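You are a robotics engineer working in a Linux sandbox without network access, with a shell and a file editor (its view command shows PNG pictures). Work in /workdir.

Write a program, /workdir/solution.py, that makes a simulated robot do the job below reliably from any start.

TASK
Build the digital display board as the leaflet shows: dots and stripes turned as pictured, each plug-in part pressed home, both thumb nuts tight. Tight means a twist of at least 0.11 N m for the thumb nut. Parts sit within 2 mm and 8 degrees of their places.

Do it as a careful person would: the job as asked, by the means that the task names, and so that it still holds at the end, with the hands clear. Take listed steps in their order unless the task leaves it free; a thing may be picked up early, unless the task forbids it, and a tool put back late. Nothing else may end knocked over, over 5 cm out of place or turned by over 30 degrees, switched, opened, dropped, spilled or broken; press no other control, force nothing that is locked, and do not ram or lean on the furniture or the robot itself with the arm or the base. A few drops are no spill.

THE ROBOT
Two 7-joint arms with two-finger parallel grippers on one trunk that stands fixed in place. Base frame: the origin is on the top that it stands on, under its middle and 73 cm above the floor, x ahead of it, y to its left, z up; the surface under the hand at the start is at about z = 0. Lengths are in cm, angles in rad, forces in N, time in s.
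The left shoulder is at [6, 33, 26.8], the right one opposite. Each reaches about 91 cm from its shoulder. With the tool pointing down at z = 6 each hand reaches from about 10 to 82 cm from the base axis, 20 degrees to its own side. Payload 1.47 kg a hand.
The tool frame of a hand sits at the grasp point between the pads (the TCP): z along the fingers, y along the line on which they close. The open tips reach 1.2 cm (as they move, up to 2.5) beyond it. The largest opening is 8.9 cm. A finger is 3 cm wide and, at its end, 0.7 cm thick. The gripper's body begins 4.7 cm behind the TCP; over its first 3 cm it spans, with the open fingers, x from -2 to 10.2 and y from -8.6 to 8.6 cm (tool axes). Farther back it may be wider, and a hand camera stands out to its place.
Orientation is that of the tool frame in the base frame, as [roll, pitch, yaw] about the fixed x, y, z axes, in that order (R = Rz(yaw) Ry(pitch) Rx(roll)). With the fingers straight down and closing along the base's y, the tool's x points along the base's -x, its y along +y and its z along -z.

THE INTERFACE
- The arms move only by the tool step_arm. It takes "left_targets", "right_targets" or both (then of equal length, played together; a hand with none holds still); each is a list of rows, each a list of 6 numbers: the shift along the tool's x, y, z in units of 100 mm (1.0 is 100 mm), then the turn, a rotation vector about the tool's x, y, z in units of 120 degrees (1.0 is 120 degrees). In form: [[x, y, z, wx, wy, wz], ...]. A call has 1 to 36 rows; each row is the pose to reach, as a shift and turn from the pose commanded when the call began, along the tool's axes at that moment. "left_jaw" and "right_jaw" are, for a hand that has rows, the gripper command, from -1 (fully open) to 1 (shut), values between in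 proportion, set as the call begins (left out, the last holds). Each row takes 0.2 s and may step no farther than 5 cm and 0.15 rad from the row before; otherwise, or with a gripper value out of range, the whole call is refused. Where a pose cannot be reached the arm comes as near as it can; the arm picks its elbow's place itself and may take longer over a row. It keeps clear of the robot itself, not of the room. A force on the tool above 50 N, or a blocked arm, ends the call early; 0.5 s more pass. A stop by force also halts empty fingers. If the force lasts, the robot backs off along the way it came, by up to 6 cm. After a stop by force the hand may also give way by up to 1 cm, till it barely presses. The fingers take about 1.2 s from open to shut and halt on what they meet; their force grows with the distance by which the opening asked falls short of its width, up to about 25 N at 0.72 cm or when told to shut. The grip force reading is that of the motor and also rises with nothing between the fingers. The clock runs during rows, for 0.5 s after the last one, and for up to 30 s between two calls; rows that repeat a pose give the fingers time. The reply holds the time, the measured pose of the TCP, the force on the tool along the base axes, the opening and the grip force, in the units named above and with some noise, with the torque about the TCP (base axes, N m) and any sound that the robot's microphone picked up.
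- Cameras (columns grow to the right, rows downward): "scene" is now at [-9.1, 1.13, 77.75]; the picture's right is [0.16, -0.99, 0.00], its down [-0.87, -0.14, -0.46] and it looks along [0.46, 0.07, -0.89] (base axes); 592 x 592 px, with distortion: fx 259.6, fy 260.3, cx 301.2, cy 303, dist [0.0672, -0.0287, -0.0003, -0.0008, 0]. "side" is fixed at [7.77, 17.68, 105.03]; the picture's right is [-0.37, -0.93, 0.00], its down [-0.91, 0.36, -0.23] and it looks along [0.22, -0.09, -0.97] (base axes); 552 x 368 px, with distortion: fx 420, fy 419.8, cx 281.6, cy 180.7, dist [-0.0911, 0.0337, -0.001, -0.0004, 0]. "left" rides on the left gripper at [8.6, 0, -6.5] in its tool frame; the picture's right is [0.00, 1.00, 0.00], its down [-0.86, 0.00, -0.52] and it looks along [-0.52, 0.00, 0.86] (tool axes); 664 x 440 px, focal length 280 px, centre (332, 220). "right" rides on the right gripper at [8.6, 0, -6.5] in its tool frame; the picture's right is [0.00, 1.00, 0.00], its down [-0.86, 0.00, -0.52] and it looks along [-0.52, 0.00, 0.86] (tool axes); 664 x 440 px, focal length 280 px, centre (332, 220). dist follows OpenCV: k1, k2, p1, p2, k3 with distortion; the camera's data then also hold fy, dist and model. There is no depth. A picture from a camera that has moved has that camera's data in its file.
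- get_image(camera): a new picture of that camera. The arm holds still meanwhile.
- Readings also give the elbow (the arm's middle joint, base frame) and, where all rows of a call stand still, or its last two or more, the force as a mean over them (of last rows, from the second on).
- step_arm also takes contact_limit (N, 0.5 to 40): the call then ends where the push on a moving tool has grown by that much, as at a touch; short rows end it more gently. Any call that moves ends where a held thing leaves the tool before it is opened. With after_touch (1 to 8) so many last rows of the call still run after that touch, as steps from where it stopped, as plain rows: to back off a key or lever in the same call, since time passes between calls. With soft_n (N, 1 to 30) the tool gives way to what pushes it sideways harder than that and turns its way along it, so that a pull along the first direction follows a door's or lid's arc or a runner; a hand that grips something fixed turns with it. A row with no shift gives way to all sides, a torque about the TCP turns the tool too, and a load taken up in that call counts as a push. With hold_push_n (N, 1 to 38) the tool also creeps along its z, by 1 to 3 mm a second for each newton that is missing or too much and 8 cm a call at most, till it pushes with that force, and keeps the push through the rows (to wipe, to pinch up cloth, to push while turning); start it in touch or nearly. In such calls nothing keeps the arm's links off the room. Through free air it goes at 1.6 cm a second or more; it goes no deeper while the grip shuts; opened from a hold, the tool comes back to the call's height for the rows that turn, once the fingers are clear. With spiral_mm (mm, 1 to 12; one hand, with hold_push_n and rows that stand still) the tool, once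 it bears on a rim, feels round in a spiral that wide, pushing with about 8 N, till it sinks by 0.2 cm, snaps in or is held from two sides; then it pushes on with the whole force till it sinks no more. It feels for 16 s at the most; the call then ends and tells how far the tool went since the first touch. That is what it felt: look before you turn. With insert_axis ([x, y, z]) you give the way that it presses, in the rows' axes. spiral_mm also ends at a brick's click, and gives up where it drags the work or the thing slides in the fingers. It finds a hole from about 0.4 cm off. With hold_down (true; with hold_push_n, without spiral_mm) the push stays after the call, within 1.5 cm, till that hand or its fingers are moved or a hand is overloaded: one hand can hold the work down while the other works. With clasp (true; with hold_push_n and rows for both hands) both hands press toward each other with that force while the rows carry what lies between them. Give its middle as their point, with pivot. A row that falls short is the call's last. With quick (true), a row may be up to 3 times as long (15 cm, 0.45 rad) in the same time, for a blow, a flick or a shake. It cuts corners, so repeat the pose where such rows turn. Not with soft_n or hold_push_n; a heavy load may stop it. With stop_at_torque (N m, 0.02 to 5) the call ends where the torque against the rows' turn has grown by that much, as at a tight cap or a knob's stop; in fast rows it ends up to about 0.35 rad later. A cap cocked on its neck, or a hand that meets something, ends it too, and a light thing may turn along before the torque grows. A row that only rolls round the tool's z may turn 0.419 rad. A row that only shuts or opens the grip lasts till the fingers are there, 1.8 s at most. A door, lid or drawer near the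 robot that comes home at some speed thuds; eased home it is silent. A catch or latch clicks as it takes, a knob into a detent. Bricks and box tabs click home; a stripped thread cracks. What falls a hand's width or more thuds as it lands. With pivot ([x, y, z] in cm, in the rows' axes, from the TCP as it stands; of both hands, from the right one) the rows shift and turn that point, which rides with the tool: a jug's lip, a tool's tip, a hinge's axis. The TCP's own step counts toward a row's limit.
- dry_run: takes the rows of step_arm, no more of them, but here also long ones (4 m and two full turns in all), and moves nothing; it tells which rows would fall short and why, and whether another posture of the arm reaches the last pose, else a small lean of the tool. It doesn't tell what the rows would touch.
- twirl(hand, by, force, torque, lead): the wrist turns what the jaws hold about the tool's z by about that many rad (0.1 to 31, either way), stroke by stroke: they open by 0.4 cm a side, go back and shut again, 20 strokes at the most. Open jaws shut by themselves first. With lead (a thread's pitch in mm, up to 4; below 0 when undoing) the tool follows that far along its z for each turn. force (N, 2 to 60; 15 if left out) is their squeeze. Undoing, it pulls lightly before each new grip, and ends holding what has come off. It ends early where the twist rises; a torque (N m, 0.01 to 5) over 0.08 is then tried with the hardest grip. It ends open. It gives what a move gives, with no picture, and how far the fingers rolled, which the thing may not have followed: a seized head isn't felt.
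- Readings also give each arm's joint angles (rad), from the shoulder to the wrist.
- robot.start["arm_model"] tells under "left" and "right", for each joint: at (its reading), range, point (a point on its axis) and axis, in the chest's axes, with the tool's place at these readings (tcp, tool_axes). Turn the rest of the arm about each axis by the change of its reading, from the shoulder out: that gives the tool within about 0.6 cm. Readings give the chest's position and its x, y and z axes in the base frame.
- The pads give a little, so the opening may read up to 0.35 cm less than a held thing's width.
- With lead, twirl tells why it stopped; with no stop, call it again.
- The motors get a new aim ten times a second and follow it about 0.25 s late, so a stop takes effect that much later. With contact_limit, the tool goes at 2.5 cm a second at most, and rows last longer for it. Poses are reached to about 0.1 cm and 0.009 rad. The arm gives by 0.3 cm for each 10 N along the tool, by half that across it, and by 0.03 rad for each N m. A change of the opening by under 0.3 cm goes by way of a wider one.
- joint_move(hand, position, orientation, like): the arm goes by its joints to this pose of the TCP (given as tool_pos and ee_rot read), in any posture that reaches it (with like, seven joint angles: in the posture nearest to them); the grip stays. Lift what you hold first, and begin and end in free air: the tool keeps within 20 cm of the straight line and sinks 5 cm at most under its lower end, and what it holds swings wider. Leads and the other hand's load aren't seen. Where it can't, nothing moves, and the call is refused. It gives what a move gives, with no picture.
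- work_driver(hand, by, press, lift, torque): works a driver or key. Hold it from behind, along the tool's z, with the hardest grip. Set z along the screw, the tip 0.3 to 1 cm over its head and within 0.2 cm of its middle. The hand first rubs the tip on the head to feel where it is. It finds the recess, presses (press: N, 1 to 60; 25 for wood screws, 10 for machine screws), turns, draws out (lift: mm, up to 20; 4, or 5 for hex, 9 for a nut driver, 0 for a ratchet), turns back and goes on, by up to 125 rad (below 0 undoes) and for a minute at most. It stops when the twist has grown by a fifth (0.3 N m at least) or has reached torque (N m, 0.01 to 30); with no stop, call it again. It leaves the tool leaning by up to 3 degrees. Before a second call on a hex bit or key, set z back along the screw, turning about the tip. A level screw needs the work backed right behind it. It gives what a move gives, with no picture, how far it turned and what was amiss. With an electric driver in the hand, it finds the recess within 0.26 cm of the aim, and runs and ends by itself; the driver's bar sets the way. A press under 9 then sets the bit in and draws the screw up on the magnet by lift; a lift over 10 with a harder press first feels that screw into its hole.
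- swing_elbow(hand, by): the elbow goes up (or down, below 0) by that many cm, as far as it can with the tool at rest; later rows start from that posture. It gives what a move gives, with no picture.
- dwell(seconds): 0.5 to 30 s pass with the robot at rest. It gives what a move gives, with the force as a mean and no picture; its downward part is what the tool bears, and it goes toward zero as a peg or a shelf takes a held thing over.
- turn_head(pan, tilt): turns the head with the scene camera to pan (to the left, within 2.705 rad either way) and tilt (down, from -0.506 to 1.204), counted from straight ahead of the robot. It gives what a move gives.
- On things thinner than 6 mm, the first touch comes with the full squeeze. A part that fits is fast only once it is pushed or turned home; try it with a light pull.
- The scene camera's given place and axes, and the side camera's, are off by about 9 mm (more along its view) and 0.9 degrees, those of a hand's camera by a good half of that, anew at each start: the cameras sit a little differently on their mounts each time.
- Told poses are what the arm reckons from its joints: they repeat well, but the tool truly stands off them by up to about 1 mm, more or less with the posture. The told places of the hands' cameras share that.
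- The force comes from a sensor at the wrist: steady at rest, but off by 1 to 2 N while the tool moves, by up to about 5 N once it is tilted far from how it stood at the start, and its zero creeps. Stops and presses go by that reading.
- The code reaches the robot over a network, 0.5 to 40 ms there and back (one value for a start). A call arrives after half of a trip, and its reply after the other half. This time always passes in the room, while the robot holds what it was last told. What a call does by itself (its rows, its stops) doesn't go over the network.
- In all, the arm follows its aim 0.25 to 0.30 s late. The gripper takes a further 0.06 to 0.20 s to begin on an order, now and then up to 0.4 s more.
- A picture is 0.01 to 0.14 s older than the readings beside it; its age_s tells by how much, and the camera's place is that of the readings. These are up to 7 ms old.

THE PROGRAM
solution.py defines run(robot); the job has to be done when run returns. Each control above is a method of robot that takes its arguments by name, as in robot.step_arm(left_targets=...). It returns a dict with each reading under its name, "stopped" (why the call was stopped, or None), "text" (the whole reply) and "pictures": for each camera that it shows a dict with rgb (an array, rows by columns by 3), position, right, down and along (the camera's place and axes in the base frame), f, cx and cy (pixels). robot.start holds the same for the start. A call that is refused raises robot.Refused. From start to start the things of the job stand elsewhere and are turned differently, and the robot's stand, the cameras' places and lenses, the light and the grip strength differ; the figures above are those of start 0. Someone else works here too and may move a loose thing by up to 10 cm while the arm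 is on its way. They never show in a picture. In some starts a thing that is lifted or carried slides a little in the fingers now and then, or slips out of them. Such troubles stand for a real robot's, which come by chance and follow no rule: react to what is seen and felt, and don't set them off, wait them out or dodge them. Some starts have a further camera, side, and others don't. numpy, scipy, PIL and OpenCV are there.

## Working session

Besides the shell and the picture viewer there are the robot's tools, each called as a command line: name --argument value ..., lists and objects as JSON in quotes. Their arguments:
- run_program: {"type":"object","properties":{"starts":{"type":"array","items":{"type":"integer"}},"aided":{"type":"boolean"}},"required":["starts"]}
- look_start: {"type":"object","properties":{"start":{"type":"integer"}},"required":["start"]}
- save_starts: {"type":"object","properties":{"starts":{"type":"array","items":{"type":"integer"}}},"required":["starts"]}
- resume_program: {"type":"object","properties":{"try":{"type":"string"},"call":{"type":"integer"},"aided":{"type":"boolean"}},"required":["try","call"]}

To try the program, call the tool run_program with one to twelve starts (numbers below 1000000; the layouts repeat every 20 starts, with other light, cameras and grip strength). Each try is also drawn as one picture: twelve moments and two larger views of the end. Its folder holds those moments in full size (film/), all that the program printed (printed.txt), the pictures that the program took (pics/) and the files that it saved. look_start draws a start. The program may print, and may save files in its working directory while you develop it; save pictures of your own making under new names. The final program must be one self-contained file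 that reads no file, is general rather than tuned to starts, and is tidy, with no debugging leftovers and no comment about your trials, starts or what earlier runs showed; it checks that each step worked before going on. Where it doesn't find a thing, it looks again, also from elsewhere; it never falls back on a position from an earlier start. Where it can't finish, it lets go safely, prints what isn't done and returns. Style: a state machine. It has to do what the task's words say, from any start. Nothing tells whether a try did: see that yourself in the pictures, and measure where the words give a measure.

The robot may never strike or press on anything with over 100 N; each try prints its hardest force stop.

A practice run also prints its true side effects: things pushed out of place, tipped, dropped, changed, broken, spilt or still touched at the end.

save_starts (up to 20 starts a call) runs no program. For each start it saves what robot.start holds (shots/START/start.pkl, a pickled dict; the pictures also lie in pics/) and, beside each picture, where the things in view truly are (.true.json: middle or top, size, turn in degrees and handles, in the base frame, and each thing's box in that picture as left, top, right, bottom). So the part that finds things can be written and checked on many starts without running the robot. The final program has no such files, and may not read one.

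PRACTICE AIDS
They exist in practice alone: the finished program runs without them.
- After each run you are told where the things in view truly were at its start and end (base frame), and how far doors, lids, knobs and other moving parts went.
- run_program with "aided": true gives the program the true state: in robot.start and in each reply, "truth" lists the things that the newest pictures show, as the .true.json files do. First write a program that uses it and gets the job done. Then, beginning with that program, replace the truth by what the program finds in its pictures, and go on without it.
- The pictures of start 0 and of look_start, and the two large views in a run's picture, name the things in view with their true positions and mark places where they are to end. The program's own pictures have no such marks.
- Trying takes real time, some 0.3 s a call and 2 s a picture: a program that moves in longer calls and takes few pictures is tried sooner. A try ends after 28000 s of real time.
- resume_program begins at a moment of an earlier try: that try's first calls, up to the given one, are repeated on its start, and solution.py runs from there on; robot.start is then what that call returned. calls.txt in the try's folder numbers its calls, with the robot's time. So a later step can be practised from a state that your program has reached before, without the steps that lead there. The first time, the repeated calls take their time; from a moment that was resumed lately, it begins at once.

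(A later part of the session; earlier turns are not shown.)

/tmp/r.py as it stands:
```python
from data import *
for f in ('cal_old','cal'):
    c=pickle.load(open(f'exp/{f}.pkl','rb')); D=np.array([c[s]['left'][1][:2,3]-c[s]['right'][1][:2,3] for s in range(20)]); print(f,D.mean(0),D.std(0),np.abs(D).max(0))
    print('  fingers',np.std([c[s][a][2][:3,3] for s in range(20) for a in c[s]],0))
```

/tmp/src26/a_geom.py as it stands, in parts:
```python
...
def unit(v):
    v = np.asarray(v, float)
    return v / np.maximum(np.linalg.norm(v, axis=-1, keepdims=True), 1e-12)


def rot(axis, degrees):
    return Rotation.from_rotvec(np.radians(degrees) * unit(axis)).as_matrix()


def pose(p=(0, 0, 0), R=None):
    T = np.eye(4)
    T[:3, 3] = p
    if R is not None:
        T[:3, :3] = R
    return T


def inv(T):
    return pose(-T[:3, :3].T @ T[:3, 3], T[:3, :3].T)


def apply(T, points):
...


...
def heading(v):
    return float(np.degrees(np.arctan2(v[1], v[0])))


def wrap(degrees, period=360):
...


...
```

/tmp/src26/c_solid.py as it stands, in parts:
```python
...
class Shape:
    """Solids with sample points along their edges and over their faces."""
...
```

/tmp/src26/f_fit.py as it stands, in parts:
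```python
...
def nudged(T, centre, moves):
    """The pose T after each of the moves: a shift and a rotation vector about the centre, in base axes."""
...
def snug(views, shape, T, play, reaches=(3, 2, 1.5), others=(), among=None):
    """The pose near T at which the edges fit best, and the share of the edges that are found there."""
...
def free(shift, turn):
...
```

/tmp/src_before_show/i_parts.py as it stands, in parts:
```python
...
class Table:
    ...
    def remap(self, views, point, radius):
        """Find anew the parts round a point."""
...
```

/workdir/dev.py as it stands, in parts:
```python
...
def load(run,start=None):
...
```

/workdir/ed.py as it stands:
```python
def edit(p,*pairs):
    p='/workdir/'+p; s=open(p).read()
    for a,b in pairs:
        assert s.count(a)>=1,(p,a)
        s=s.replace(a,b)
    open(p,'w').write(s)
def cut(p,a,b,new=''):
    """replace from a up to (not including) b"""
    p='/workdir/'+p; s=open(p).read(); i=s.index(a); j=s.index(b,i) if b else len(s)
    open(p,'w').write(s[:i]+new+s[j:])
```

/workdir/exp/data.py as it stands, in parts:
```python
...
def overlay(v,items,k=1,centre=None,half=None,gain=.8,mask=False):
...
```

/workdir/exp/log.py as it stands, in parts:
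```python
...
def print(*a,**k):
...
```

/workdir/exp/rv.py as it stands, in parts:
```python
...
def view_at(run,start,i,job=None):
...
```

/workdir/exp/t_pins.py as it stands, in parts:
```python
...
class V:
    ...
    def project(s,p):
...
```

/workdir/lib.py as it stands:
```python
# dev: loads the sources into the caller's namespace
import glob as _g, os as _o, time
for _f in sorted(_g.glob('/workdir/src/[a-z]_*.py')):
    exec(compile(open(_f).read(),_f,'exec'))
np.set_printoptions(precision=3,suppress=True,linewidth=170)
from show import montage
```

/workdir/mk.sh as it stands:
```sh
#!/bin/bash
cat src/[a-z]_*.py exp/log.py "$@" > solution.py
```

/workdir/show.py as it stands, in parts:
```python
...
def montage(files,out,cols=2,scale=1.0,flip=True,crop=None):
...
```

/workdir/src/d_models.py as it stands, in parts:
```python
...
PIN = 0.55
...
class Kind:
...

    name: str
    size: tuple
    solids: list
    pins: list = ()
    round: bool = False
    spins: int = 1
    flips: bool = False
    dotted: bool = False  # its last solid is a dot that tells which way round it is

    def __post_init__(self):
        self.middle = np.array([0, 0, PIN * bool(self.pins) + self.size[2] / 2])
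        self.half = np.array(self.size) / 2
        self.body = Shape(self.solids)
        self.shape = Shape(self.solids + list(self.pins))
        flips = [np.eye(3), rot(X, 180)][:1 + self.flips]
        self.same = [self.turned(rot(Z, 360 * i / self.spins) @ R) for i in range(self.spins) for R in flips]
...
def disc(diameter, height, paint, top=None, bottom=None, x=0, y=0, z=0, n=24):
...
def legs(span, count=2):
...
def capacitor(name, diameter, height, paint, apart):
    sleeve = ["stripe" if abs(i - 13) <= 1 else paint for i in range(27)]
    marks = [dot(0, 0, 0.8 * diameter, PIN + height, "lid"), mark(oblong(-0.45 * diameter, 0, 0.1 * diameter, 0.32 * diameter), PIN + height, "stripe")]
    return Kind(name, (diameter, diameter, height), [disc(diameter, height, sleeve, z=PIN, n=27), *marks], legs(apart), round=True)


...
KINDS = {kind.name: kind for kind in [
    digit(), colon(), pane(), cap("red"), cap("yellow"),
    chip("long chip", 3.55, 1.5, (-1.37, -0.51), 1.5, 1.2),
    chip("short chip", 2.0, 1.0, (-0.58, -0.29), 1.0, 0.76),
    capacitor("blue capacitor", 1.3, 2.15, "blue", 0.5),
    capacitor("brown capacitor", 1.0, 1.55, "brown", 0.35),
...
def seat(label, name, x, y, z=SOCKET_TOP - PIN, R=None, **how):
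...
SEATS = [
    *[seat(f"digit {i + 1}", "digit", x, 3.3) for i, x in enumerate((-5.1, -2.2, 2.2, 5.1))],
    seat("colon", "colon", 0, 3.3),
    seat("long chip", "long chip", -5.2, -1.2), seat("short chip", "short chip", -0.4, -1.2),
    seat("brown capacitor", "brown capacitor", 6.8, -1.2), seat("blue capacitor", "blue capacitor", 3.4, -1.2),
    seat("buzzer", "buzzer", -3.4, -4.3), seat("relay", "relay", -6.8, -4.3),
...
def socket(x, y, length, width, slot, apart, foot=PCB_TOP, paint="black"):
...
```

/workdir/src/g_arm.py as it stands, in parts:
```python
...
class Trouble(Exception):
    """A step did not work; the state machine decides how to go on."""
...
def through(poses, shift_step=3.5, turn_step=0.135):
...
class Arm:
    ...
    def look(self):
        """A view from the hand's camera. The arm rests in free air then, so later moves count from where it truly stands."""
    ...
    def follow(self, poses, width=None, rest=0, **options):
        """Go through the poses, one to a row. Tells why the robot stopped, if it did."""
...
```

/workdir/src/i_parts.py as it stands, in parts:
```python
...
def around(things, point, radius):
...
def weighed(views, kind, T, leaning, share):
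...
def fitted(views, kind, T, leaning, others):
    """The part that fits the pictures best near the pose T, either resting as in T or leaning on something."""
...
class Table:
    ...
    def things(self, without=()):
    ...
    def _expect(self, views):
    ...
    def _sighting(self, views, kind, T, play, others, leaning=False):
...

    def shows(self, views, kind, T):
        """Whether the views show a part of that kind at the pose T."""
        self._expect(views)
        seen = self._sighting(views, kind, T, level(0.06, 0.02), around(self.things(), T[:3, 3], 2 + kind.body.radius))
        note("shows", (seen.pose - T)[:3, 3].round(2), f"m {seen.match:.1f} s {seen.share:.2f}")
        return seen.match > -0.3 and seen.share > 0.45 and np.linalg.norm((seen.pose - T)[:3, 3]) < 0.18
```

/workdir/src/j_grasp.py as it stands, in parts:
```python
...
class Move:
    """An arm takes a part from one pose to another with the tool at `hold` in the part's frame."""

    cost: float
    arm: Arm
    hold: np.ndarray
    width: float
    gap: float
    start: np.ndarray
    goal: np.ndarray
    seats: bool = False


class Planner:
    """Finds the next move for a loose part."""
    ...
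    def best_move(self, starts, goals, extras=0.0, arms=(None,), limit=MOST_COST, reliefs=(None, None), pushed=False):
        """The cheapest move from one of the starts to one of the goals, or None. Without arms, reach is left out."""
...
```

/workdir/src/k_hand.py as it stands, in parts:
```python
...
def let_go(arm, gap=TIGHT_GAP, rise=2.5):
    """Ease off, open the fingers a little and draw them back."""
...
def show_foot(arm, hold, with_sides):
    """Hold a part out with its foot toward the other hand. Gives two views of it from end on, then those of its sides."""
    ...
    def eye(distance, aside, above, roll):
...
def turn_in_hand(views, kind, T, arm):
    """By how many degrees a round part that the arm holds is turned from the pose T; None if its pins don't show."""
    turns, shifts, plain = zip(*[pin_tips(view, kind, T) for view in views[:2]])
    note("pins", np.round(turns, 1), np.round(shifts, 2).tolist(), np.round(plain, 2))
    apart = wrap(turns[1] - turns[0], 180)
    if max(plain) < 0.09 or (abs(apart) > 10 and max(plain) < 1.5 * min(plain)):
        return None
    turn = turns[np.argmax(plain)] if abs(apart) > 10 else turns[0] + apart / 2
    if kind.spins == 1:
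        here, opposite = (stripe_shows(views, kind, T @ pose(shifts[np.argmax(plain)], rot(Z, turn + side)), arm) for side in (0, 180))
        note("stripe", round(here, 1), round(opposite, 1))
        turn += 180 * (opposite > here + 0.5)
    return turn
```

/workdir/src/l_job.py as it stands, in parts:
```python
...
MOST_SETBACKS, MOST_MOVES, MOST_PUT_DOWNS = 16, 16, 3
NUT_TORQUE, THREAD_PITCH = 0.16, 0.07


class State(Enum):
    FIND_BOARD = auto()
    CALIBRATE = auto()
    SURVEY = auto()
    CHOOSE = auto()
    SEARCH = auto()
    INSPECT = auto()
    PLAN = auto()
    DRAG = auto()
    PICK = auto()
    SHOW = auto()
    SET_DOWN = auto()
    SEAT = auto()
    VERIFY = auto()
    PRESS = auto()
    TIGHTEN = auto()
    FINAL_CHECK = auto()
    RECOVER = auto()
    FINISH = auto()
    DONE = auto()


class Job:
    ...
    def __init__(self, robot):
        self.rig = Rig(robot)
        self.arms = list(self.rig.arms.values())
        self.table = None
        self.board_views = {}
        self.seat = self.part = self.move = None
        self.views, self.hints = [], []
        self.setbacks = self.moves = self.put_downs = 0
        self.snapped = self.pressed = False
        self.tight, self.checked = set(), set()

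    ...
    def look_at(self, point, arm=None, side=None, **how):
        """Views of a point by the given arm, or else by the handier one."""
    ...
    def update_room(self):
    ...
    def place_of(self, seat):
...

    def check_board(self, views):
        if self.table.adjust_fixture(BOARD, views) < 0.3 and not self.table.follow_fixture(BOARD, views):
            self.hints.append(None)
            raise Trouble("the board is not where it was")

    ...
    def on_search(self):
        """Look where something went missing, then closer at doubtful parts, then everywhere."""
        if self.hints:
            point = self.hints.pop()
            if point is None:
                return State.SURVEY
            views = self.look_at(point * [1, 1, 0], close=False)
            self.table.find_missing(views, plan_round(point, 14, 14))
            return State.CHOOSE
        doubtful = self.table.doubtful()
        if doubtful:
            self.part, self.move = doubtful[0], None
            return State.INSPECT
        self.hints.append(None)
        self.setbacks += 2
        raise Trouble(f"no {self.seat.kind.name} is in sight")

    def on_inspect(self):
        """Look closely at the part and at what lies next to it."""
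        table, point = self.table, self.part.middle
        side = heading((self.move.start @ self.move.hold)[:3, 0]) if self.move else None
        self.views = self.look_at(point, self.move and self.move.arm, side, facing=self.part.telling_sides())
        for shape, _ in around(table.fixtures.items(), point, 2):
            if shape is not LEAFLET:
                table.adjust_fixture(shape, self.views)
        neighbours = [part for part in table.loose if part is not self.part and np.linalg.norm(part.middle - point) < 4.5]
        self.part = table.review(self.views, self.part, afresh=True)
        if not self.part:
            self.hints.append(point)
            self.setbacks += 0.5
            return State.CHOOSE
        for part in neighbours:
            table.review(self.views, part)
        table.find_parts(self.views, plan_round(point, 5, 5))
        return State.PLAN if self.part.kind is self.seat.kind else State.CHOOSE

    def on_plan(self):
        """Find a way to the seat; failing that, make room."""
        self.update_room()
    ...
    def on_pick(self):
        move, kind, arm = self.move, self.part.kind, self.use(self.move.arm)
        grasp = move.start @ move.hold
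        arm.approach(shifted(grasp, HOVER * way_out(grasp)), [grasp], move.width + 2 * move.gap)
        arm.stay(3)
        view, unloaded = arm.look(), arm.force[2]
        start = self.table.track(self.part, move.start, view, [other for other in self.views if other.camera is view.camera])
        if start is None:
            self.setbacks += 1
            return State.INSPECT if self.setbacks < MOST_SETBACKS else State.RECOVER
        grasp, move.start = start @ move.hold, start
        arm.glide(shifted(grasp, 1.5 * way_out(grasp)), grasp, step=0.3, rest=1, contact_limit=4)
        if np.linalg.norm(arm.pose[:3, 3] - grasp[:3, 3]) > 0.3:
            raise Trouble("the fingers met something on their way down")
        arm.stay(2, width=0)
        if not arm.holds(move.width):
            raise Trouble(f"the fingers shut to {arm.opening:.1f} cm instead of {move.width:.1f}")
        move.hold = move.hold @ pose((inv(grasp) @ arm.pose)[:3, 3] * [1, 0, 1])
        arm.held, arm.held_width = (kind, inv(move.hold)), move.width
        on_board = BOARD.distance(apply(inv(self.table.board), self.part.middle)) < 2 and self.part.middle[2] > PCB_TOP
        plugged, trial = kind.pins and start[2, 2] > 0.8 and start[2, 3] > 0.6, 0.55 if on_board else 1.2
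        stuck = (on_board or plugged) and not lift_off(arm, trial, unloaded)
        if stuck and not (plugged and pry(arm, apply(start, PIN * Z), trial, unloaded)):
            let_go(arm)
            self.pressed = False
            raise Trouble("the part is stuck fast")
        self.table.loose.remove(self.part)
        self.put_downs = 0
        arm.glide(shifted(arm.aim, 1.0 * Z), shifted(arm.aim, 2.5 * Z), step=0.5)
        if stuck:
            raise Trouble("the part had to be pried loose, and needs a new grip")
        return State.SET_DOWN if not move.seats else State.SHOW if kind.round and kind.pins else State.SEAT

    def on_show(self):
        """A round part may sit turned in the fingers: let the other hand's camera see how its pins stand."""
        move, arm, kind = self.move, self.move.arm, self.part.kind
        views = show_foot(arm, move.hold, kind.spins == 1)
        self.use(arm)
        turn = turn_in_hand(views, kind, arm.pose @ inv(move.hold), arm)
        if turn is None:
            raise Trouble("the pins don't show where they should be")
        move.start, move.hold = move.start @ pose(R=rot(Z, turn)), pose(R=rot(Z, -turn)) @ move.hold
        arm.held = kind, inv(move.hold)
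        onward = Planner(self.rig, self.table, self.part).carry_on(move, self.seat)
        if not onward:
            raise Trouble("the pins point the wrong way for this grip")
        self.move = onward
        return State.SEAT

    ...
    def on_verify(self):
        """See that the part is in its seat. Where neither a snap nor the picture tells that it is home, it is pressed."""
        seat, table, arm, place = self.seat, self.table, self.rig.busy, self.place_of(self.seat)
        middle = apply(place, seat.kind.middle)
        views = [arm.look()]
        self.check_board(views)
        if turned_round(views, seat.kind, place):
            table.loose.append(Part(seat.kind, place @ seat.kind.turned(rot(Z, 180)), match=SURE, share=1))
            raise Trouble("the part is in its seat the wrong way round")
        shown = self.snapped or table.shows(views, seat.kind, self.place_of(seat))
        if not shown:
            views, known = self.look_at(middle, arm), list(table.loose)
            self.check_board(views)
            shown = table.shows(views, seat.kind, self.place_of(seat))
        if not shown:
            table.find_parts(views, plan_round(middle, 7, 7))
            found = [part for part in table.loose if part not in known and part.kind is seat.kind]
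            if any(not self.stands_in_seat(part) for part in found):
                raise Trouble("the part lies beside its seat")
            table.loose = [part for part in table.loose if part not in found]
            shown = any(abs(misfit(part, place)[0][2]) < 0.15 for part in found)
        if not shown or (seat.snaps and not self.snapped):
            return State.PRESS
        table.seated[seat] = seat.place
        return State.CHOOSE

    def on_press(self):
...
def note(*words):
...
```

```bash
cd /workdir; cat > exp/t_stripe.py <<'E'
from rv import *
def stripe_turn(views, kind, T, others):
    turns, heights = np.arange(-80, 81, 2.0), PIN + kind.size[2] * np.linspace(0.15, 0.85, 12)
    T = snug(views, PLAIN[kind.name], T, free(0.08, 0.02), (4, 2.5, 1.5), others)[0]
    outward = np.array([rot(Z, turn) @ -X for turn in turns])
    points = apply(T, kind.half[0] * outward[:, None] + heights[:, None] * Z)
    rises = 0
    for view in views:
        pale = cv2.remap(np.log(view.smooth.min(2) + np.float32(15)), view.project(points).astype(np.float32), None, cv2.INTER_LINEAR)
        facing = unit(view.eye[:3, 3] - T[:3, 3]) @ T[:3, :3] @ outward.T
        rises = rises + np.gradient(np.median(pale, 1)) * (facing > 0.15)
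    rises = np.convolve(rises, np.hanning(7), "same")
    fits = np.sqrt(np.maximum(rises[:-20], 0) * np.maximum(-rises[20:], 0))
    k = int(np.clip(fits.argmax(), 2, len(fits) - 3))
    return turns[k + 10] + 2 * np.arange(-2, 3) @ fits[k - 2:k + 3] ** 4 / (np.sum(fits[k - 2:k + 3] ** 4) + 1e-9) + wrap(heading(T[:3,0])+90), fits[k]
PLAIN={k.name:Shape([disc(k.size[0],k.size[2],'blue',z=PIN,n=48)]) for k in KINDS.values() if 'capac' in k.name}
if __name__=='__main__':
  R={}
  for run,s,i,name,yaw,tilt in pickle.load(open('/tmp/stripe.pkl','rb')):
    job,v=view_at(run,s,i); seat=next(x for x in SEATS if x.label==name); del job.table.seated[seat]; T=job.place_of(seat)
    others=around(job.table.things(),T[:3,3],3); job.table._expect([v])
    a,f=stripe_turn([v],seat.kind,T,others)
    p=fitted([v],seat.kind,T,False,others)
    R.setdefault((run,s,name[:2],yaw+90,tilt),[]).append((a,f,wrap(heading(p.pose[:3,0])+90)))
  for k,x in R.items():
    x=np.array(x); print(k,x[:,0].round(0).astype(int).tolist(),'min fit',x[:,1].min().round(2),'| fitted',x[:,2].round(0).astype(int).tolist())
E
./py exp/t_stripe.py
```

```text
(26, 120, 'bl', 0.0, 0) [10, 13, 3, 8, 8, 7, 10] min fit 0.14 | fitted [-1, -1, -1, -1, -1, -4, -2]
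(26, 120, 'br', 0.0, 0) [-1, 0, 13, 1, 4, 1, 2] min fit 0.1 | fitted [-15, 0, -1, -1, 0, 17, 5]
(26, 41, 'bl', 0.0, 1) [12, 2] min fit 0.08 | fitted [-1, -1]
(26, 41, 'br', -1.0, 0) [-8, 1, -4, -4] min fit 0.13 | fitted [-3, -2, -14, 8]
(26, 41, 'bl', 0.0, 2) [8] min fit 0.13 | fitted [0]
(26, 48, 'br', 3.0, 1) [-9, 8] min fit 0.17 | fitted [51, 2]
(26, 48, 'bl', 0.0, 0) [1, 1, 1, 4, 12] min fit 0.06 | fitted [-1, -1, -1, -1, 0]
(26, 48, 'br', 2.0, 1) [-1] min fit 0.13 | fitted [1]
(26, 48, 'br', 3.0, 0) [2, 7] min fit 0.14 | fitted [1, 1]
(26, 51, 'bl', 2.0, 0) [11] min fit 0.14 | fitted [0]
(26, 51, 'bl', 1.0, 0) [11, 11, 6] min fit 0.14 | fitted [0, 0, 0]
(26, 51, 'br', 0.0, 0) [-2, 0, 4, 4, -4, -3] min fit 0.13 | fitted [-16, -1, -1, -2, -3, 12]
(29, 63, 'bl', 0.0, 1) [9, 11, 11, 10, 10] min fit 0.06 | fitted [-3, -3, -3, -2, -2]
(29, 63, 'br', 1.0, 0) [-2, -1, -2, -2, -2, 3, -4] min fit 0.14 | fitted [-13, -12, -12, -14, -15, -1, -15]
(29, 63, 'bl', 0.0, 0) [0, 9, 9, 9, 10, 9, 9, 9, 9] min fit 0.09 | fitted [-2, -2, -3, -2, -2, -3, -3, -2, -2]
(29, 63, 'br', 2.0, 1) [0, -1, -1] min fit 0.13 | fitted [-11, -11, -12]
(29, 63, 'br', 2.0, 0) [-2, 0, -1, -1] min fit 0.13 | fitted [-13, -12, -12, -12]
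(29, 63, 'br', 3.0, 1) [1] min fit 0.12 | fitted [-10]
(29, 64, 'bl', 1.0, 0) [-14, 2, 4, 5] min fit 0.08 | fitted [-1, -4, -1, 0]
(29, 64, 'br', -3.0, 0) [-5, -1, -5, -2, 17, -2, 11] min fit 0.04 | fitted [-16, -5, -8, -16, -16, -7, -3]
(29, 64, 'bl', 1.0, 1) [14, 9] min fit 0.1 | fitted [-10, 0]
(29, 65, 'bl', 0.0, 0) [11, 3, 3, 7, 10, 11, 7, 8, 8, 7] min fit 0.11 | fitted [-11, -2, -1, -1, -1, -12, -1, -1, -1, -2]
(29, 65, 'br', 0.0, 0) [-3, -1, 2, 3, 0, -3, 0, -2, -3] min fit 0.08 | fitted [-16, -3, -1, -2, 0, 9, 1, -2, -2]
(29, 66, 'bl', 1.0, 0) [11, 0, 14, 11, 14, 12] min fit 0.05 | fitted [-1, 0, 0, 0, -5, 0]
(29, 66, 'br', 1.0, 0) [-2] min fit 0.11 | fitted [-32]
(29, 66, 'br', 1.0, 2) [10] min fit 0.13 | fitted [-6]
(29, 66, 'br', 0.0, 0) [-4, 1] min fit 0.11 | fitted [-12, 1]
(29, 69, 'bl', -1.0, 3) [12] min fit 0.08 | fitted [-2]
(29, 69, 'br', 16.0, 0) [14] min fit 0.14 | fitted [1]
(29, 70, 'bl', -2.0, 0) [-2] min fit 0.05 | fitted [-3]
(29, 70, 'bl', -1.0, 0) [13, 8, 8, 9] min fit 0.11 | fitted [-3, 13, -3, -3]
(29, 70, 'br', 4.0, 1) [12, 10] min fit 0.18 | fitted [4, 3]
(29, 73, 'bl', -1.0, 0) [-1, 14, 9] min fit 0.06 | fitted [-1, -1, -2]
(29, 73, 'br', -2.0, 2) [-14, -1, 7, 6] min fit 0.12 | fitted [-4, -3, -1, 0]
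(29, 73, 'bl', 0.0, 0) [11] min fit 0.12 | fitted [-2]
(29, 74, 'bl', 9.0, 0) [18, 18, 17, 11] min fit 0.07 | fitted [7, 7, 7, 3]
(29, 74, 'br', 1.0, 0) [-2, 0, 11, 2, 1, 9] min fit 0.08 | fitted [-16, -1, -14, -11, 29, 6]
(29, 75, 'bl', 0.0, 0) [9, 12] min fit 0.1 | fitted [-12, -12]
(29, 75, 'br', -1.0, 0) [-4] min fit 0.07 | fitted [-4]
(29, 75, 'br', 0.0, 0) [-4] min fit 0.09 | fitted [7]
(29, 79, 'bl', -1.0, 1) [14, 8, 11, 8, 9, 7, 9] min fit 0.1 | fitted [-1, -2, -9, -1, -2, -2, -12]
(29, 79, 'br', 1.0, 0) [0, 3, 6, 7, 22, -1] min fit 0.08 | fitted [-2, 0, -1, -2, -2, 16]
```

```bash
cd /workdir; cat > /tmp/a.py <<'E'
from t_stripe import *
L=pickle.load(open('/tmp/stripe.pkl','rb')); ims=[]
for run,s,i,name,yaw,tilt in L[3::13]:
    job,v=view_at(run,s,i); seat=next(x for x in SEATS if x.label==name); del job.table.seated[seat]; T=job.place_of(seat); kind=seat.kind
    others=around(job.table.things(),T[:3,3],3)
    T=snug([v], PLAIN[kind.name], T, free(0.08, 0.02), (4, 2.5, 1.5), others)[0]
    im=overlay(v,[(kind.body,T)],4,apply(T,kind.middle),40,.8); cv2.putText(im,f'{s}:{i} y{yaw+90}',(4,16),0,.5,(0,255,255),1); ims.append(im)
montage(ims[:12],'v/m.png',4,1,False)
E
./py /tmp/a.py
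```

```text
(no output)
```

View /workdir/v/m.png

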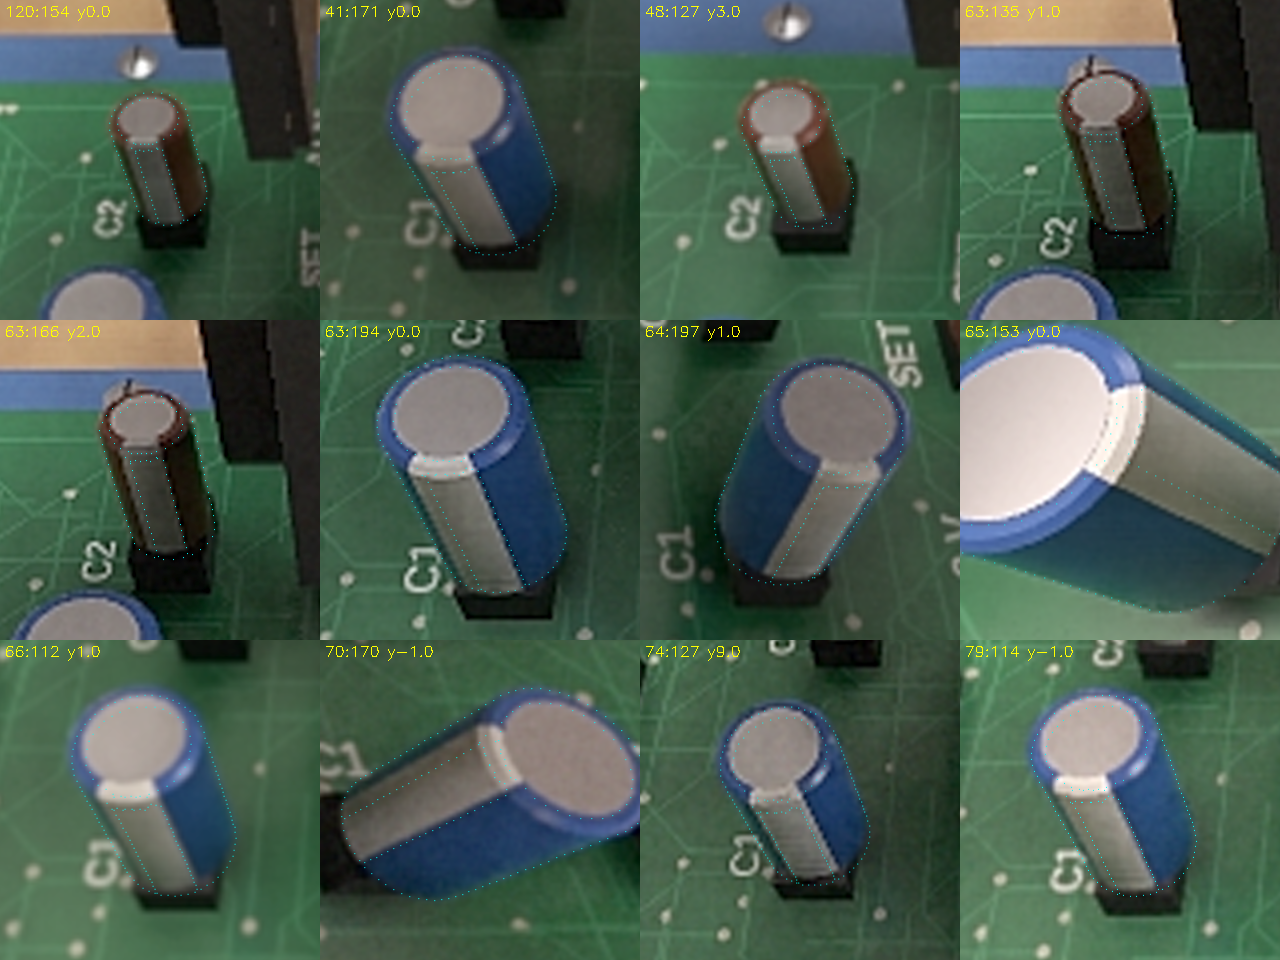

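```bash
cd /workdir; python3 - <<'E'
from ed import *
edit('src/d_models.py',('abs(i - 13) <= 1 else paint for i in range(27)','abs(i - 10) <= 1 else paint for i in range(21)'),('0.1 * diameter, 0.32 * diameter','0.1 * diameter, 0.42 * diameter'),('z=PIN, n=27)','z=PIN, n=21)'))
edit('exp/t_stripe.py',('rises[:-20]','rises[:-26]'),('rises[20:]','rises[26:]'),('k + 10','k + 13'))
E
./py exp/t_stripe.py
```

```text
(26, 120, 'bl', 0.0, 0) [0, 1, 1, 2, 2, -3, -2] min fit 0.3 | fitted [-9, -8, -8, -22, -8, -9, -9]
(26, 120, 'br', 0.0, 0) [0, 0, 0, -1, 1, 2, 1] min fit 0.26 | fitted [-8, -7, -8, -8, -8, 3, -7]
(26, 41, 'bl', 0.0, 1) [0, 2] min fit 0.27 | fitted [-9, -8]
(26, 41, 'br', -1.0, 0) [-3, 0, -4, -5] min fit 0.18 | fitted [-10, -9, 13, -9]
(26, 41, 'bl', 0.0, 2) [2] min fit 0.39 | fitted [-7]
(26, 48, 'br', 3.0, 1) [-50, 4] min fit 0.0 | fitted [-5, -4]
(26, 48, 'bl', 0.0, 0) [0, 0, 1, 4, 0] min fit 0.34 | fitted [-8, -9, -8, -8, -1]
(26, 48, 'br', 2.0, 1) [1] min fit 0.33 | fitted [-7]
(26, 48, 'br', 3.0, 0) [2, 6] min fit 0.25 | fitted [-6, -5]
(26, 51, 'bl', 2.0, 0) [1] min fit 0.43 | fitted [-8]
(26, 51, 'bl', 1.0, 0) [1, 2, 5] min fit 0.29 | fitted [-8, -7, -7]
(26, 51, 'br', 0.0, 0) [-2, 0, 2, 0, -4, -4] min fit 0.24 | fitted [-9, -8, -7, -8, 28, 31]
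(29, 63, 'bl', 0.0, 1) [-2, -2, -2, -2, -2] min fit 0.46 | fitted [-10, -10, -10, -10, -10]
(29, 63, 'br', 1.0, 0) [-1, 0, 0, 0, -1, 1, -1] min fit 0.42 | fitted [-9, -8, -9, -8, -9, -8, -9]
(29, 63, 'bl', 0.0, 0) [-1, -2, -2, -2, -2, -2, -2, -2, -2] min fit 0.45 | fitted [-9, -10, -10, -10, -10, -10, -10, -10, -10]
(29, 63, 'br', 2.0, 1) [0, 0, 1] min fit 0.38 | fitted [-7, -7, -7]
(29, 63, 'br', 2.0, 0) [0, 0, 0, 0] min fit 0.38 | fitted [-8, -7, -8, -8]
(29, 63, 'br', 3.0, 1) [2] min fit 0.38 | fitted [-40]
(29, 64, 'bl', 1.0, 0) [-1, 1, 3, 3] min fit 0.31 | fitted [-8, -8, -8, -8]
(29, 64, 'br', -3.0, 0) [-4, -2, -4, -1, 6, -3, 2] min fit 0.05 | fitted [-11, -11, -12, -11, 11, -11, -11]
(29, 64, 'bl', 1.0, 1) [3, 1] min fit 0.35 | fitted [-6, -8]
(29, 65, 'bl', 0.0, 0) [1, 1, 2, 0, 0, 1, -2, -1, -1, -2] min fit 0.34 | fitted [-8, -9, -9, -8, -8, -4, -9, -9, -9, -9]
(29, 65, 'br', 0.0, 0) [-3, -2, 1, 1, 0, -2, 1, -2, -2] min fit 0.25 | fitted [-8, -9, -8, -10, -9, -9, -8, -10, -10]
(29, 66, 'bl', 1.0, 0) [2, 0, 0, 4, 3, 1] min fit 0.21 | fitted [-6, -7, -7, -7, -6, -7]
(29, 66, 'br', 1.0, 0) [0] min fit 0.23 | fitted [-26]
(29, 66, 'br', 1.0, 2) [2] min fit 0.22 | fitted [-5]
(29, 66, 'br', 0.0, 0) [-5, 0] min fit 0.23 | fitted [-9, -7]
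(29, 69, 'bl', -1.0, 3) [-2] min fit 0.41 | fitted [-10]
(29, 69, 'br', 16.0, 0) [14] min fit 0.28 | fitted [6]
(29, 70, 'bl', -2.0, 0) [-2] min fit 0.34 | fitted [-10]
(29, 70, 'bl', -1.0, 0) [-3, -2, -2, -3] min fit 0.3 | fitted [-10, -10, 3, -11]
(29, 70, 'br', 4.0, 1) [4, 6] min fit 0.26 | fitted [-4, -4]
(29, 73, 'bl', -1.0, 0) [0, 0, 1] min fit 0.28 | fitted [-9, -8, -9]
(29, 73, 'br', -2.0, 2) [-4, -2, 3, 4] min fit 0.13 | fitted [-11, -9, -8, -7]
(29, 73, 'bl', 0.0, 0) [2] min fit 0.24 | fitted [-9]
(29, 74, 'bl', 9.0, 0) [7, 7, 8, 9] min fit 0.48 | fitted [-1, -1, -1, -1]
(29, 74, 'br', 1.0, 0) [-1, 0, 0, 2, -1, 8] min fit 0.19 | fitted [-9, -7, -9, -7, 0, -7]
(29, 75, 'bl', 0.0, 0) [0, 0] min fit 0.52 | fitted [7, -8]
(29, 75, 'br', -1.0, 0) [-6] min fit 0.11 | fitted [-12]
(29, 75, 'br', 0.0, 0) [-7] min fit 0.15 | fitted [-12]
(29, 79, 'bl', -1.0, 1) [1, -1, 0, 0, -1, -1, 0] min fit 0.3 | fitted [-9, -9, -9, -9, -9, -9, -4]
(29, 79, 'br', 1.0, 0) [0, 2, 0, 1, 12, -1] min fit 0.15 | fitted [-7, -7, -9, -9, 19, -5]
```

```bash
cd /workdir; grep -n -A4 '^def circle' src/*.py; grep -n -A22 '^def prism' src/c_solid.py
```

```text
src/c_solid.py:40:def circle(x, y, radius, n=24):
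src/c_solid.py-41-    a = (np.arange(n) + 0.5) * 2 * np.pi / n
src/c_solid.py-42-    return np.c_[x + radius * np.cos(a), y + radius * np.sin(a)]
src/c_solid.py-43-
src/c_solid.py-44-
24:def prism(outline, z0, z1, paint, top=None, bottom=None, **flags):
25-    """A convex outline drawn up from z0 to z1; `paint` is one for all sides, or a list."""
26-    outline = np.array(outline, float)
27-    n = len(outline)
28-    if np.sum(outline[:, 0] * np.roll(outline[:, 1], -1) - outline[:, 1] * np.roll(outline[:, 0], -1)) < 0:
29-        outline = outline[::-1]
30-    sides = [paint] * n if isinstance(paint, str) else list(paint)
31-    corners = np.vstack([np.c_[outline, np.full(n, z0)], np.c_[outline, np.full(n, z1)]])
32-    faces = [[i, (i + 1) % n, (i + 1) % n + n, i + n] for i in range(n)] + [list(range(n, 2 * n)), list(range(n))[::-1]]
33-    return Solid(corners, faces, sides + [top or sides[0], bottom or sides[0]], **flags)
34-
35-
36-def oblong(x, y, length, width):
37-    return [(x + i * length / 2, y + j * width / 2) for i, j in ((-1, -1), (1, -1), (1, 1), (-1, 1))]
38-
39-
40-def circle(x, y, radius, n=24):
41-    a = (np.arange(n) + 0.5) * 2 * np.pi / n
42-    return np.c_[x + radius * np.cos(a), y + radius * np.sin(a)]
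43-
44-
45-def mark(outline, z, paint):
46-    """Print on an upward face at the height z."""
```

```bash
cd /workdir; python3 - <<'E'
from ed import *
edit('src/d_models.py',('abs(i - 10) <= 1 else paint for i in range(21)','abs(i - 9) <= 1 else paint for i in range(20)'),('z=PIN, n=21)','z=PIN, n=20)'))
E
cat > exp/t_stripe.py <<'E'
from rv import *
def stripe_turn(views, kind, T, others):
    starts = [T @ pose(R=rot(Z, turn)) for turn in range(-36, 37, 9)]
    fits = [snug(views, kind.body, start, np.diag([0.06, 0.06, 0.02, 0.015, 0.015, 0.1]), (3, 2, 1.5), others) for start in starts]
    best, share = max(fits, key=lambda fit: fit[1])
    return heading((inv(T) @ best)[:3, 0]), share
if __name__=='__main__':
  R={}
  for run,s,i,name,yaw,tilt in pickle.load(open('/tmp/stripe.pkl','rb')):
    job,v=view_at(run,s,i); seat=next(x for x in SEATS if x.label==name); del job.table.seated[seat]; T=job.place_of(seat)
    others=around(job.table.things(),T[:3,3],3); job.table._expect([v])
    a,f=stripe_turn([v],seat.kind,T,others)
    R.setdefault((run,s,name[:2]),[]).append((a+heading(T[:3,0])-yaw,f))
  for k,x in R.items():
    x=np.array(x); print(k[1:],x[:,0].round(0).astype(int).tolist(),x[:,1].min().round(2))
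E
./py exp/t_stripe.py | paste - - 
```

```text
(120, 'bl') [-1, -1, 0, -30, -28, 0, 0] 0.72	(120, 'br') [-1, -1, -2, 0, -1, 0, -1] 0.55
(41, 'bl') [-1, -1, 0] 0.56	(41, 'br') [-2, -1, -2, -1] 0.65
(48, 'br') [0, 1, -2, 0, -48] 0.58	(48, 'bl') [0, -1, -1, -47, 1] 0.5
(51, 'bl') [0, -1, -1, 0] 0.65	(51, 'br') [-3, -3, -1, -3, -1, -2] 0.66
(63, 'bl') [-3, -3, -2, -2, -2, -3, -23, -3, -2, -3, -3, -2, -3, -2] 0.62	(63, 'br') [-1, -2, -1, 0, -1, -4, -2, 0, -2, 0, 0, -1, -2, -1, 1] 0.63
(64, 'bl') [-2, -2, -1, -49, 1, -2] 0.46	(64, 'br') [-2, 0, 0, -1, 1, -3, 0] 0.69
(65, 'bl') [2, -47, 0, 1, 1, 2, 50, -1, -1, 50] 0.53	(65, 'br') [-3, -5, -4, -3, -1, 1, 1, -2, -2] 0.56
(66, 'bl') [1, -2, -1, -49, 1, 0] 0.49	(66, 'br') [0, 1, 0, -1] 0.59
(69, 'bl') [-2] 0.58	(69, 'br') [-3] 0.66
(70, 'bl') [0, -1, 0, 0, -2] 0.74	(70, 'br') [-2, -50] 0.57
(73, 'bl') [0, 1, 0, -1] 0.54	(73, 'br') [-2, -1, 2, 2] 0.61
(74, 'bl') [-2, -2, -1, -2] 0.7	(74, 'br') [-2, -1, -1, 2, -2, 1] 0.64
(75, 'bl') [1, 52] 0.73	(75, 'br') [-1, -3] 0.67
(79, 'bl') [1, -1, 0, -1, -1, -1, 1] 0.48	(79, 'br') [0, 0, -2, -1, -2, -1] 0.65
```

```bash
cd /workdir; python3 - <<'E'
from ed import *
edit('exp/t_stripe.py',("    best, share = max(fits, key=lambda fit: fit[1])\n","    p = max((weighed(views, kind, F, False, share) for F, share in fits), key=lambda part: part.score); best, share = p.pose, p.share\n"))
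E
./py exp/t_stripe.py | paste - - 
```

```text
(120, 'bl') [-1, -1, -2, 0, -1, -2, 0] 0.68	(120, 'br') [-1, -1, -2, -1, -1, -3, 0] 0.55
(41, 'bl') [-1, 0, 0] 0.56	(41, 'br') [1, -1, 1, 0] 0.62
(48, 'br') [-32, 1, -2, 2, 0] 0.35	(48, 'bl') [0, -2, -1, 0, 1] 0.48
(51, 'bl') [-1, -2, -1, 0] 0.65	(51, 'br') [0, 1, -1, 1, -1, 0] 0.65
(63, 'bl') [-3, -3, -2, -2, -3, -3, -1, -3, -3, -3, -3, -3, -3, -2] 0.62	(63, 'br') [-1, -3, -3, -1, 0, 0, -1, 0, -2, 1, 0, -2, -1, -1, -1] 0.63
(64, 'bl') [-1, -1, -1, 0, 1, -2] 0.46	(64, 'br') [0, 1, -1, -1, 3, 1, 0] 0.67
(65, 'bl') [2, -1, 0, 1, 1, 2, 0, -1, -1, -2] 0.53	(65, 'br') [-3, -1, 2, -1, 1, 0, 1, -3, -2] 0.56
(66, 'bl') [1, -1, -1, -1, 0, -1] 0.48	(66, 'br') [-2, 1, 1, 4] 0.59
(69, 'bl') [-2] 0.58	(69, 'br') [-1] 0.65
(70, 'bl') [-1, -1, 0, 0, -2] 0.73	(70, 'br') [-2, -1] 0.57
(73, 'bl') [0, 0, -1, -1] 0.54	(73, 'br') [-2, -1, 1, 2] 0.61
(74, 'bl') [-2, -2, -3, -2] 0.7	(74, 'br') [0, -1, -2, -2, 1, 1] 0.64
(75, 'bl') [1, -1] 0.73	(75, 'br') [0, -3] 0.67
(79, 'bl') [1, -1, 0, -1, -1, -1, 10] 0.35	(79, 'br') [0, -1, -2, -3, -2, 1] 0.64
```

```bash
cd /workdir; cat > /tmp/e.py <<'E'
import sys; sys.path.insert(0,'/workdir')
from ed import *
edit('src/i_parts.py',
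('''    def shows(self, views, kind, T):''','''    def stripe(self, views, kind, T):
        """The capacitor that stands at about the pose T, turned as the views of its stripe show it."""
        self._expect(views)
        others, play = around(self.things(), T[:3, 3], 3), np.diag([0.06, 0.06, 0.02, 0.015, 0.015, 0.1])
        return max((self._sighting(views, kind, T @ pose(R=rot(Z, turn)), play, others) for turn in [*range(-36, 37, 9), 180]), key=lambda part: part.score)

    def shows(self, views, kind, T):'''))
edit('src/j_grasp.py',("    seats: bool = False\n","    seats: bool = False\n    twists: bool = False\n"))
edit('src/l_job.py',
("    PICK = auto()\n","    PICK = auto()\n    LIFT = auto()\n"),
("    PRESS = auto()\n","    PRESS = auto()\n    ALIGN = auto()\n    TWIST = auto()\n"),
('''        arm.held, arm.held_width = (kind, inv(move.hold)), move.width
        on_board''','''        arm.held, arm.held_width = (kind, inv(move.hold)), move.width
        return State.TWIST if move.twists else State.LIFT

    def on_lift(self):
        """Lift the part, gently at first where it may be stuck."""
        move, kind, arm, start, unloaded = self.move, self.part.kind, self.move.arm, self.move.start, self.unloaded
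        on_board'''),
("        view, unloaded = arm.look(), arm.force[2]\n","        view, self.unloaded = arm.look(), arm.force[2]\n"),
("        self.setbacks = self.moves = self.put_downs = 0\n","        self.setbacks = self.moves = self.put_downs = self.unloaded = 0\n"),
('''            return State.PRESS
        table.seated[seat] = seat.place
        return State.CHOOSE
''','''            return State.PRESS
        return self.settle()
'''),
('''        self.hints.pop()
        self.table.seated[seat] = seat.place
        return State.CHOOSE
''','''        self.hints.pop()
        return self.settle()

    def on_align(self):
        """A capacitor's pins have play in their slot, so see where its stripe points."""
        seat, table, place = self.seat, self.table, self.place_of(self.seat)
        self.views = self.look_at(apply(place, seat.kind.middle), self.rig.busy, facing=[heading(-place[:3, 0])])
        self.check_board(self.views)
        self.part, place = table.stripe(self.views, seat.kind, self.place_of(seat)), self.place_of(seat)
        turn = heading((inv(place) @ self.part.pose)[:3, 0])
        note("align", round(turn, 1), round(self.part.share, 2), (self.part.pose - place)[:3, 3].round(2))
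        if abs(turn) < STRIPE_PLAY and self.part.share > 0.45:
            table.seated[seat] = seat.place
            return State.CHOOSE
        self.part.pose, self.pressed = place @ pose(R=rot(Z, turn)), abs(turn) > 45
        table.loose.append(self.part)
        self.moves += 1
        self.update_room()
        move = Planner(self.rig, table, self.part).best_move([self.part.pose], [place], arms=self.arms)
        if not move or self.pressed or self.part.share < 0.45 or self.moves > MOST_MOVES:
            raise Trouble("the stripe does not point to the left")
        self.move = replace(move, twists=True)
        return State.PICK

    def on_twist(self):
        """Turn a part straight where it stands in its socket."""
        move, arm = self.move, self.move.arm
        turn = np.radians(heading((inv(move.start) @ move.goal)[:3, 0]))
        arm.follow(through([arm.aim, nudged(arm.aim, move.start[:3, 3], np.r_[0, 0, 0, turn * Z])[0]], 0.1, 0.03), rest=3, stop_at_torque=0.2)
        note("twist", round(np.degrees(turn), 1), arm.torque)
        let_go(arm)
        self.table.loose.remove(self.part)
        self.snapped = False
        return State.PRESS
'''),
('''    def check_board(self, views):''','''    def settle(self):
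        """The part is home. That ends its step, unless it has a stripe to be checked."""
        if self.seat.kind.striped:
            return State.ALIGN
        self.table.seated[self.seat] = self.seat.place
        return State.CHOOSE

    def check_board(self, views):'''),
("NUT_TORQUE, THREAD_PITCH = 0.16, 0.07\n","NUT_TORQUE, THREAD_PITCH = 0.16, 0.07\nSTRIPE_PLAY = 4.5\n"),
("show_foot(arm, move.hold, kind.spins == 1)","show_foot(arm, move.hold, kind.striped)"))
edit('src/k_hand.py',("    if kind.spins == 1:\n        here","    if kind.striped:\n        here"))
edit('src/d_models.py',("    dotted: bool = False  #","    striped: bool = False\n    dotted: bool = False  #"),("legs(apart), round=True)","legs(apart), round=True, striped=True)"))
E
python3 /tmp/e.py; grep -n '^\[' runs/029_start74/log.txt | grep -A3 'SEAT blue' | cut -c1-100;  grep -n '^\[' runs/029_start69/log.txt | grep -A4 'SEAT brown' | cut -c1-100
```

```text
551:[83] call 410 SEAT blue capacitor 
565:[84] call 421 VERIFY blue capacitor 
567:[85] call 422 CHOOSE blue capacitor 
568:[86] call 422 INSPECT buzzer 
715:[120] call 532 SEAT brown capacitor 
728:[121] call 542 VERIFY brown capacitor 
731:[122] call 543 PRESS brown capacitor 
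738:[123] call 548 CHOOSE brown capacitor 
739:[124] call 548 INSPECT blue capacitor 
```

```bash
cd /workdir; echo "RESUME='/workdir/runs/029_start74/st/84.pkl'; STOP_AFTER='blue capacitor'" > /tmp/r.py; ./mk.sh /tmp/r.py; python3 -m pyflakes solution.py 2>/dev/null | head
```

```text
(no output)
```

resume_program --try "029_start74" --call 421 --aided true

```text
start 74: the program ran to its end; ended at 774 s after 24 calls; force stops 0; side effects: none; picture: runs/031_start74/film.png
truly, at the start (base frame, cm): coin cell middle [28.9, -31.3, 2.0], turned -86.0 degrees; white spacer middle [31.5, -24.8, 1.9], turned 108.0 degrees; white spacer middle [19.9, 0.2, 0.9], turned 47.0 degrees; red window pane middle [37.5, -25.2, 2.1], turned -86.0 degrees; digit module middle [28.2, 42.6, 0.7], turned 103.0 degrees; digit module middle [46.4, 38.4, 0.7], turned 42.0 degrees; digit module middle [42.8, 0.8, 0.7], turned 174.0 degrees; digit module middle [21.8, 35.1, 0.7], turned -31.0 degrees; colon module middle [28.8, 37.7, 0.9], turned 16.0 degrees; long chip middle [25.4, 22.8, 0.5], turned 59.0 degrees; short chip middle [20.3, 10.7, 0.5], turned 148.0 degrees; blue capacitor middle [44.0, 34.8, 0.7], turned -59.0 degrees; brown capacitor middle [22.3, 8.1, 0.5], turned -73.0 degrees; orange relay middle [31.8, 15.6, 0.8], turned 46.0 degrees; buzzer module middle [44.9, 28.1, 0.8], turned 167.0 degrees; white fuse middle [28.5, -26.4, 2.0], turned -86.0 degrees
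truly, at the end (base frame, cm): coin cell middle [28.9, -31.3, 2.0], turned -86.0 degrees; white spacer middle [31.5, -24.8, 1.9], turned 108.0 degrees; white spacer middle [19.9, 0.2, 0.9], turned 47.0 degrees; red window pane middle [37.5, -25.2, 2.1], turned -86.0 degrees; digit module middle [36.3, 4.4, 2.4], turned -90.0 degrees; digit module middle [36.3, 7.3, 2.4], turned -90.0 degrees; digit module middle [36.3, -2.9, 2.5], turned -90.0 degrees; digit module middle [36.3, 0.0, 2.4], turned -90.0 degrees; colon module middle [36.3, 2.2, 2.4], turned -90.0 degrees; long chip middle [31.8, 7.5, 2.2], turned -90.0 degrees; short chip middle [31.8, 2.7, 2.1], turned -90.0 degrees; blue capacitor middle [31.8, -1.2, 3.0], turned -91.0 degrees; brown capacitor middle [31.8, -4.6, 2.7], turned -89.0 degrees; orange relay middle [31.8, 15.6, 0.8], turned 46.0 degrees; buzzer module middle [44.9, 28.1, 0.8], turned 167.0 degrees; white fuse middle [28.5, -26.4, 2.0], turned -86.0 degrees
t 774.3 pics 6 cpu 2 MB 161
```

```bash
cd /workdir; cut -c1-200 runs/031_start74/log.txt
```

```text
[0] call 0 VERIFY blue capacitor 
   #1 pic 0 left e=[ 0.01 -0.06 -0.02] [ 0 -2  1]
[1] call 1 ALIGN blue capacitor 
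   #2 743 st l22 jaw=-1.0 p=[28.32,-2.61,11.01] F=[-0.9,1.0,-0.2] w=8.84  
   #3 747 st l17 jaw=-1.0 p=[27.23,-3.61,7.56] F=[-0.7,-0.1,0.5] w=8.84  
   #4 pic 1 left e=[-0.01  0.08 -0.01] [-3  4 -3]
   #5 748 st l4  p=[36.25,-3.76,7.63] F=[-0.5,-0.1,0.2] w=8.84  
   #6 pic 2 left e=[ 0.01 -0.06  0.06] [ 7 -4 -2]
  . align 16.3 0.82 [ 0.01 -0.07  0.  ]
[2] call 6 PICK blue capacitor left cost 1.6 w 1.3 gap 0.45 46/0/0 > 30/0/0 seats=False at [31.7 -1.1  1.7]
   #7 751 st l7 jaw=0.51 p=[31.77,-1.15,7.34] F=[-0.9,0.2,0.4] w=2.15  
   #8 752 st l2 lim=6 p=[31.74,-1.03,7.09] F=[-0.6,0.0,0.0] w=2.15  
   #9 753 st l3  p=[31.74,-1.04,7.1] F=[-0.7,0.1,0.1] w=2.15  
   #10 pic 3 left e=[ 0.01  0.07 -0.04] [-6  1  6]
  . track [ 0.06 -0.01  0.  ] m 1.5 s 0.61
   #11 756 st l10 lim=4 p=[31.72,-1.26,4.95] F=[-0.9,0.0,0.2] w=2.15  
   #12 757 st l2 jaw=1.0 p=[31.72,-1.26,4.96] F=[-0.7,0.2,0.3] w=1.29  
[3] call 12 TWIST blue capacitor 
   #13 760 st l13 tor=0.2 p=[31.71,-1.23,4.96] F=[-1.0,0.4,0.2] w=1.29  
  . twist -16.3 [-0.01 -0.13 -0.02]
   #14 761 st l2 jaw=0.61 p=[31.71,-1.23,4.95] F=[-1.0,0.1,0.1] w=1.78  
   #15 763 st l5  p=[31.68,-1.18,7.45] F=[-0.7,0.3,0.1] w=1.78  
[4] call 15 PRESS blue capacitor 
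   #16 766 st l9 jaw=1.0 p=[31.72,-1.16,7.66] F=[-0.6,-0.1,0.0] w=0.0  
   #17 771 st l23 lim=18.0 p=[31.82,-1.3,6.78] F=[-3.2,3.2,16.1] w=0.0  
  . press 0.03
   #18 772 st l2  p=[31.75,-1.13,8.44] F=[-0.7,0.0,0.1] w=0.0  
[5] call 18 ALIGN blue capacitor 
   #19 773 st l3 jaw=-1.0 p=[36.24,-3.75,7.49] F=[-0.6,0.6,0.3] w=6.55  
   #20 pic 4 left e=[ 0.02 -0.04 -0.01] [ 4  4 -3]
   #21 774 st l4  p=[27.19,-3.68,7.46] F=[-0.6,0.0,0.4] w=8.88  
   #22 pic 5 left e=[-0.03  0.01 -0.04] [-5 -6  5]
  . align -3.1 0.7 [-0.01 -0.04  0.01]
cpu {'VERIFY': 0, 'ALIGN': 1, 'PICK': 0, 'TWIST': 0, 'PRESS': 0}
```

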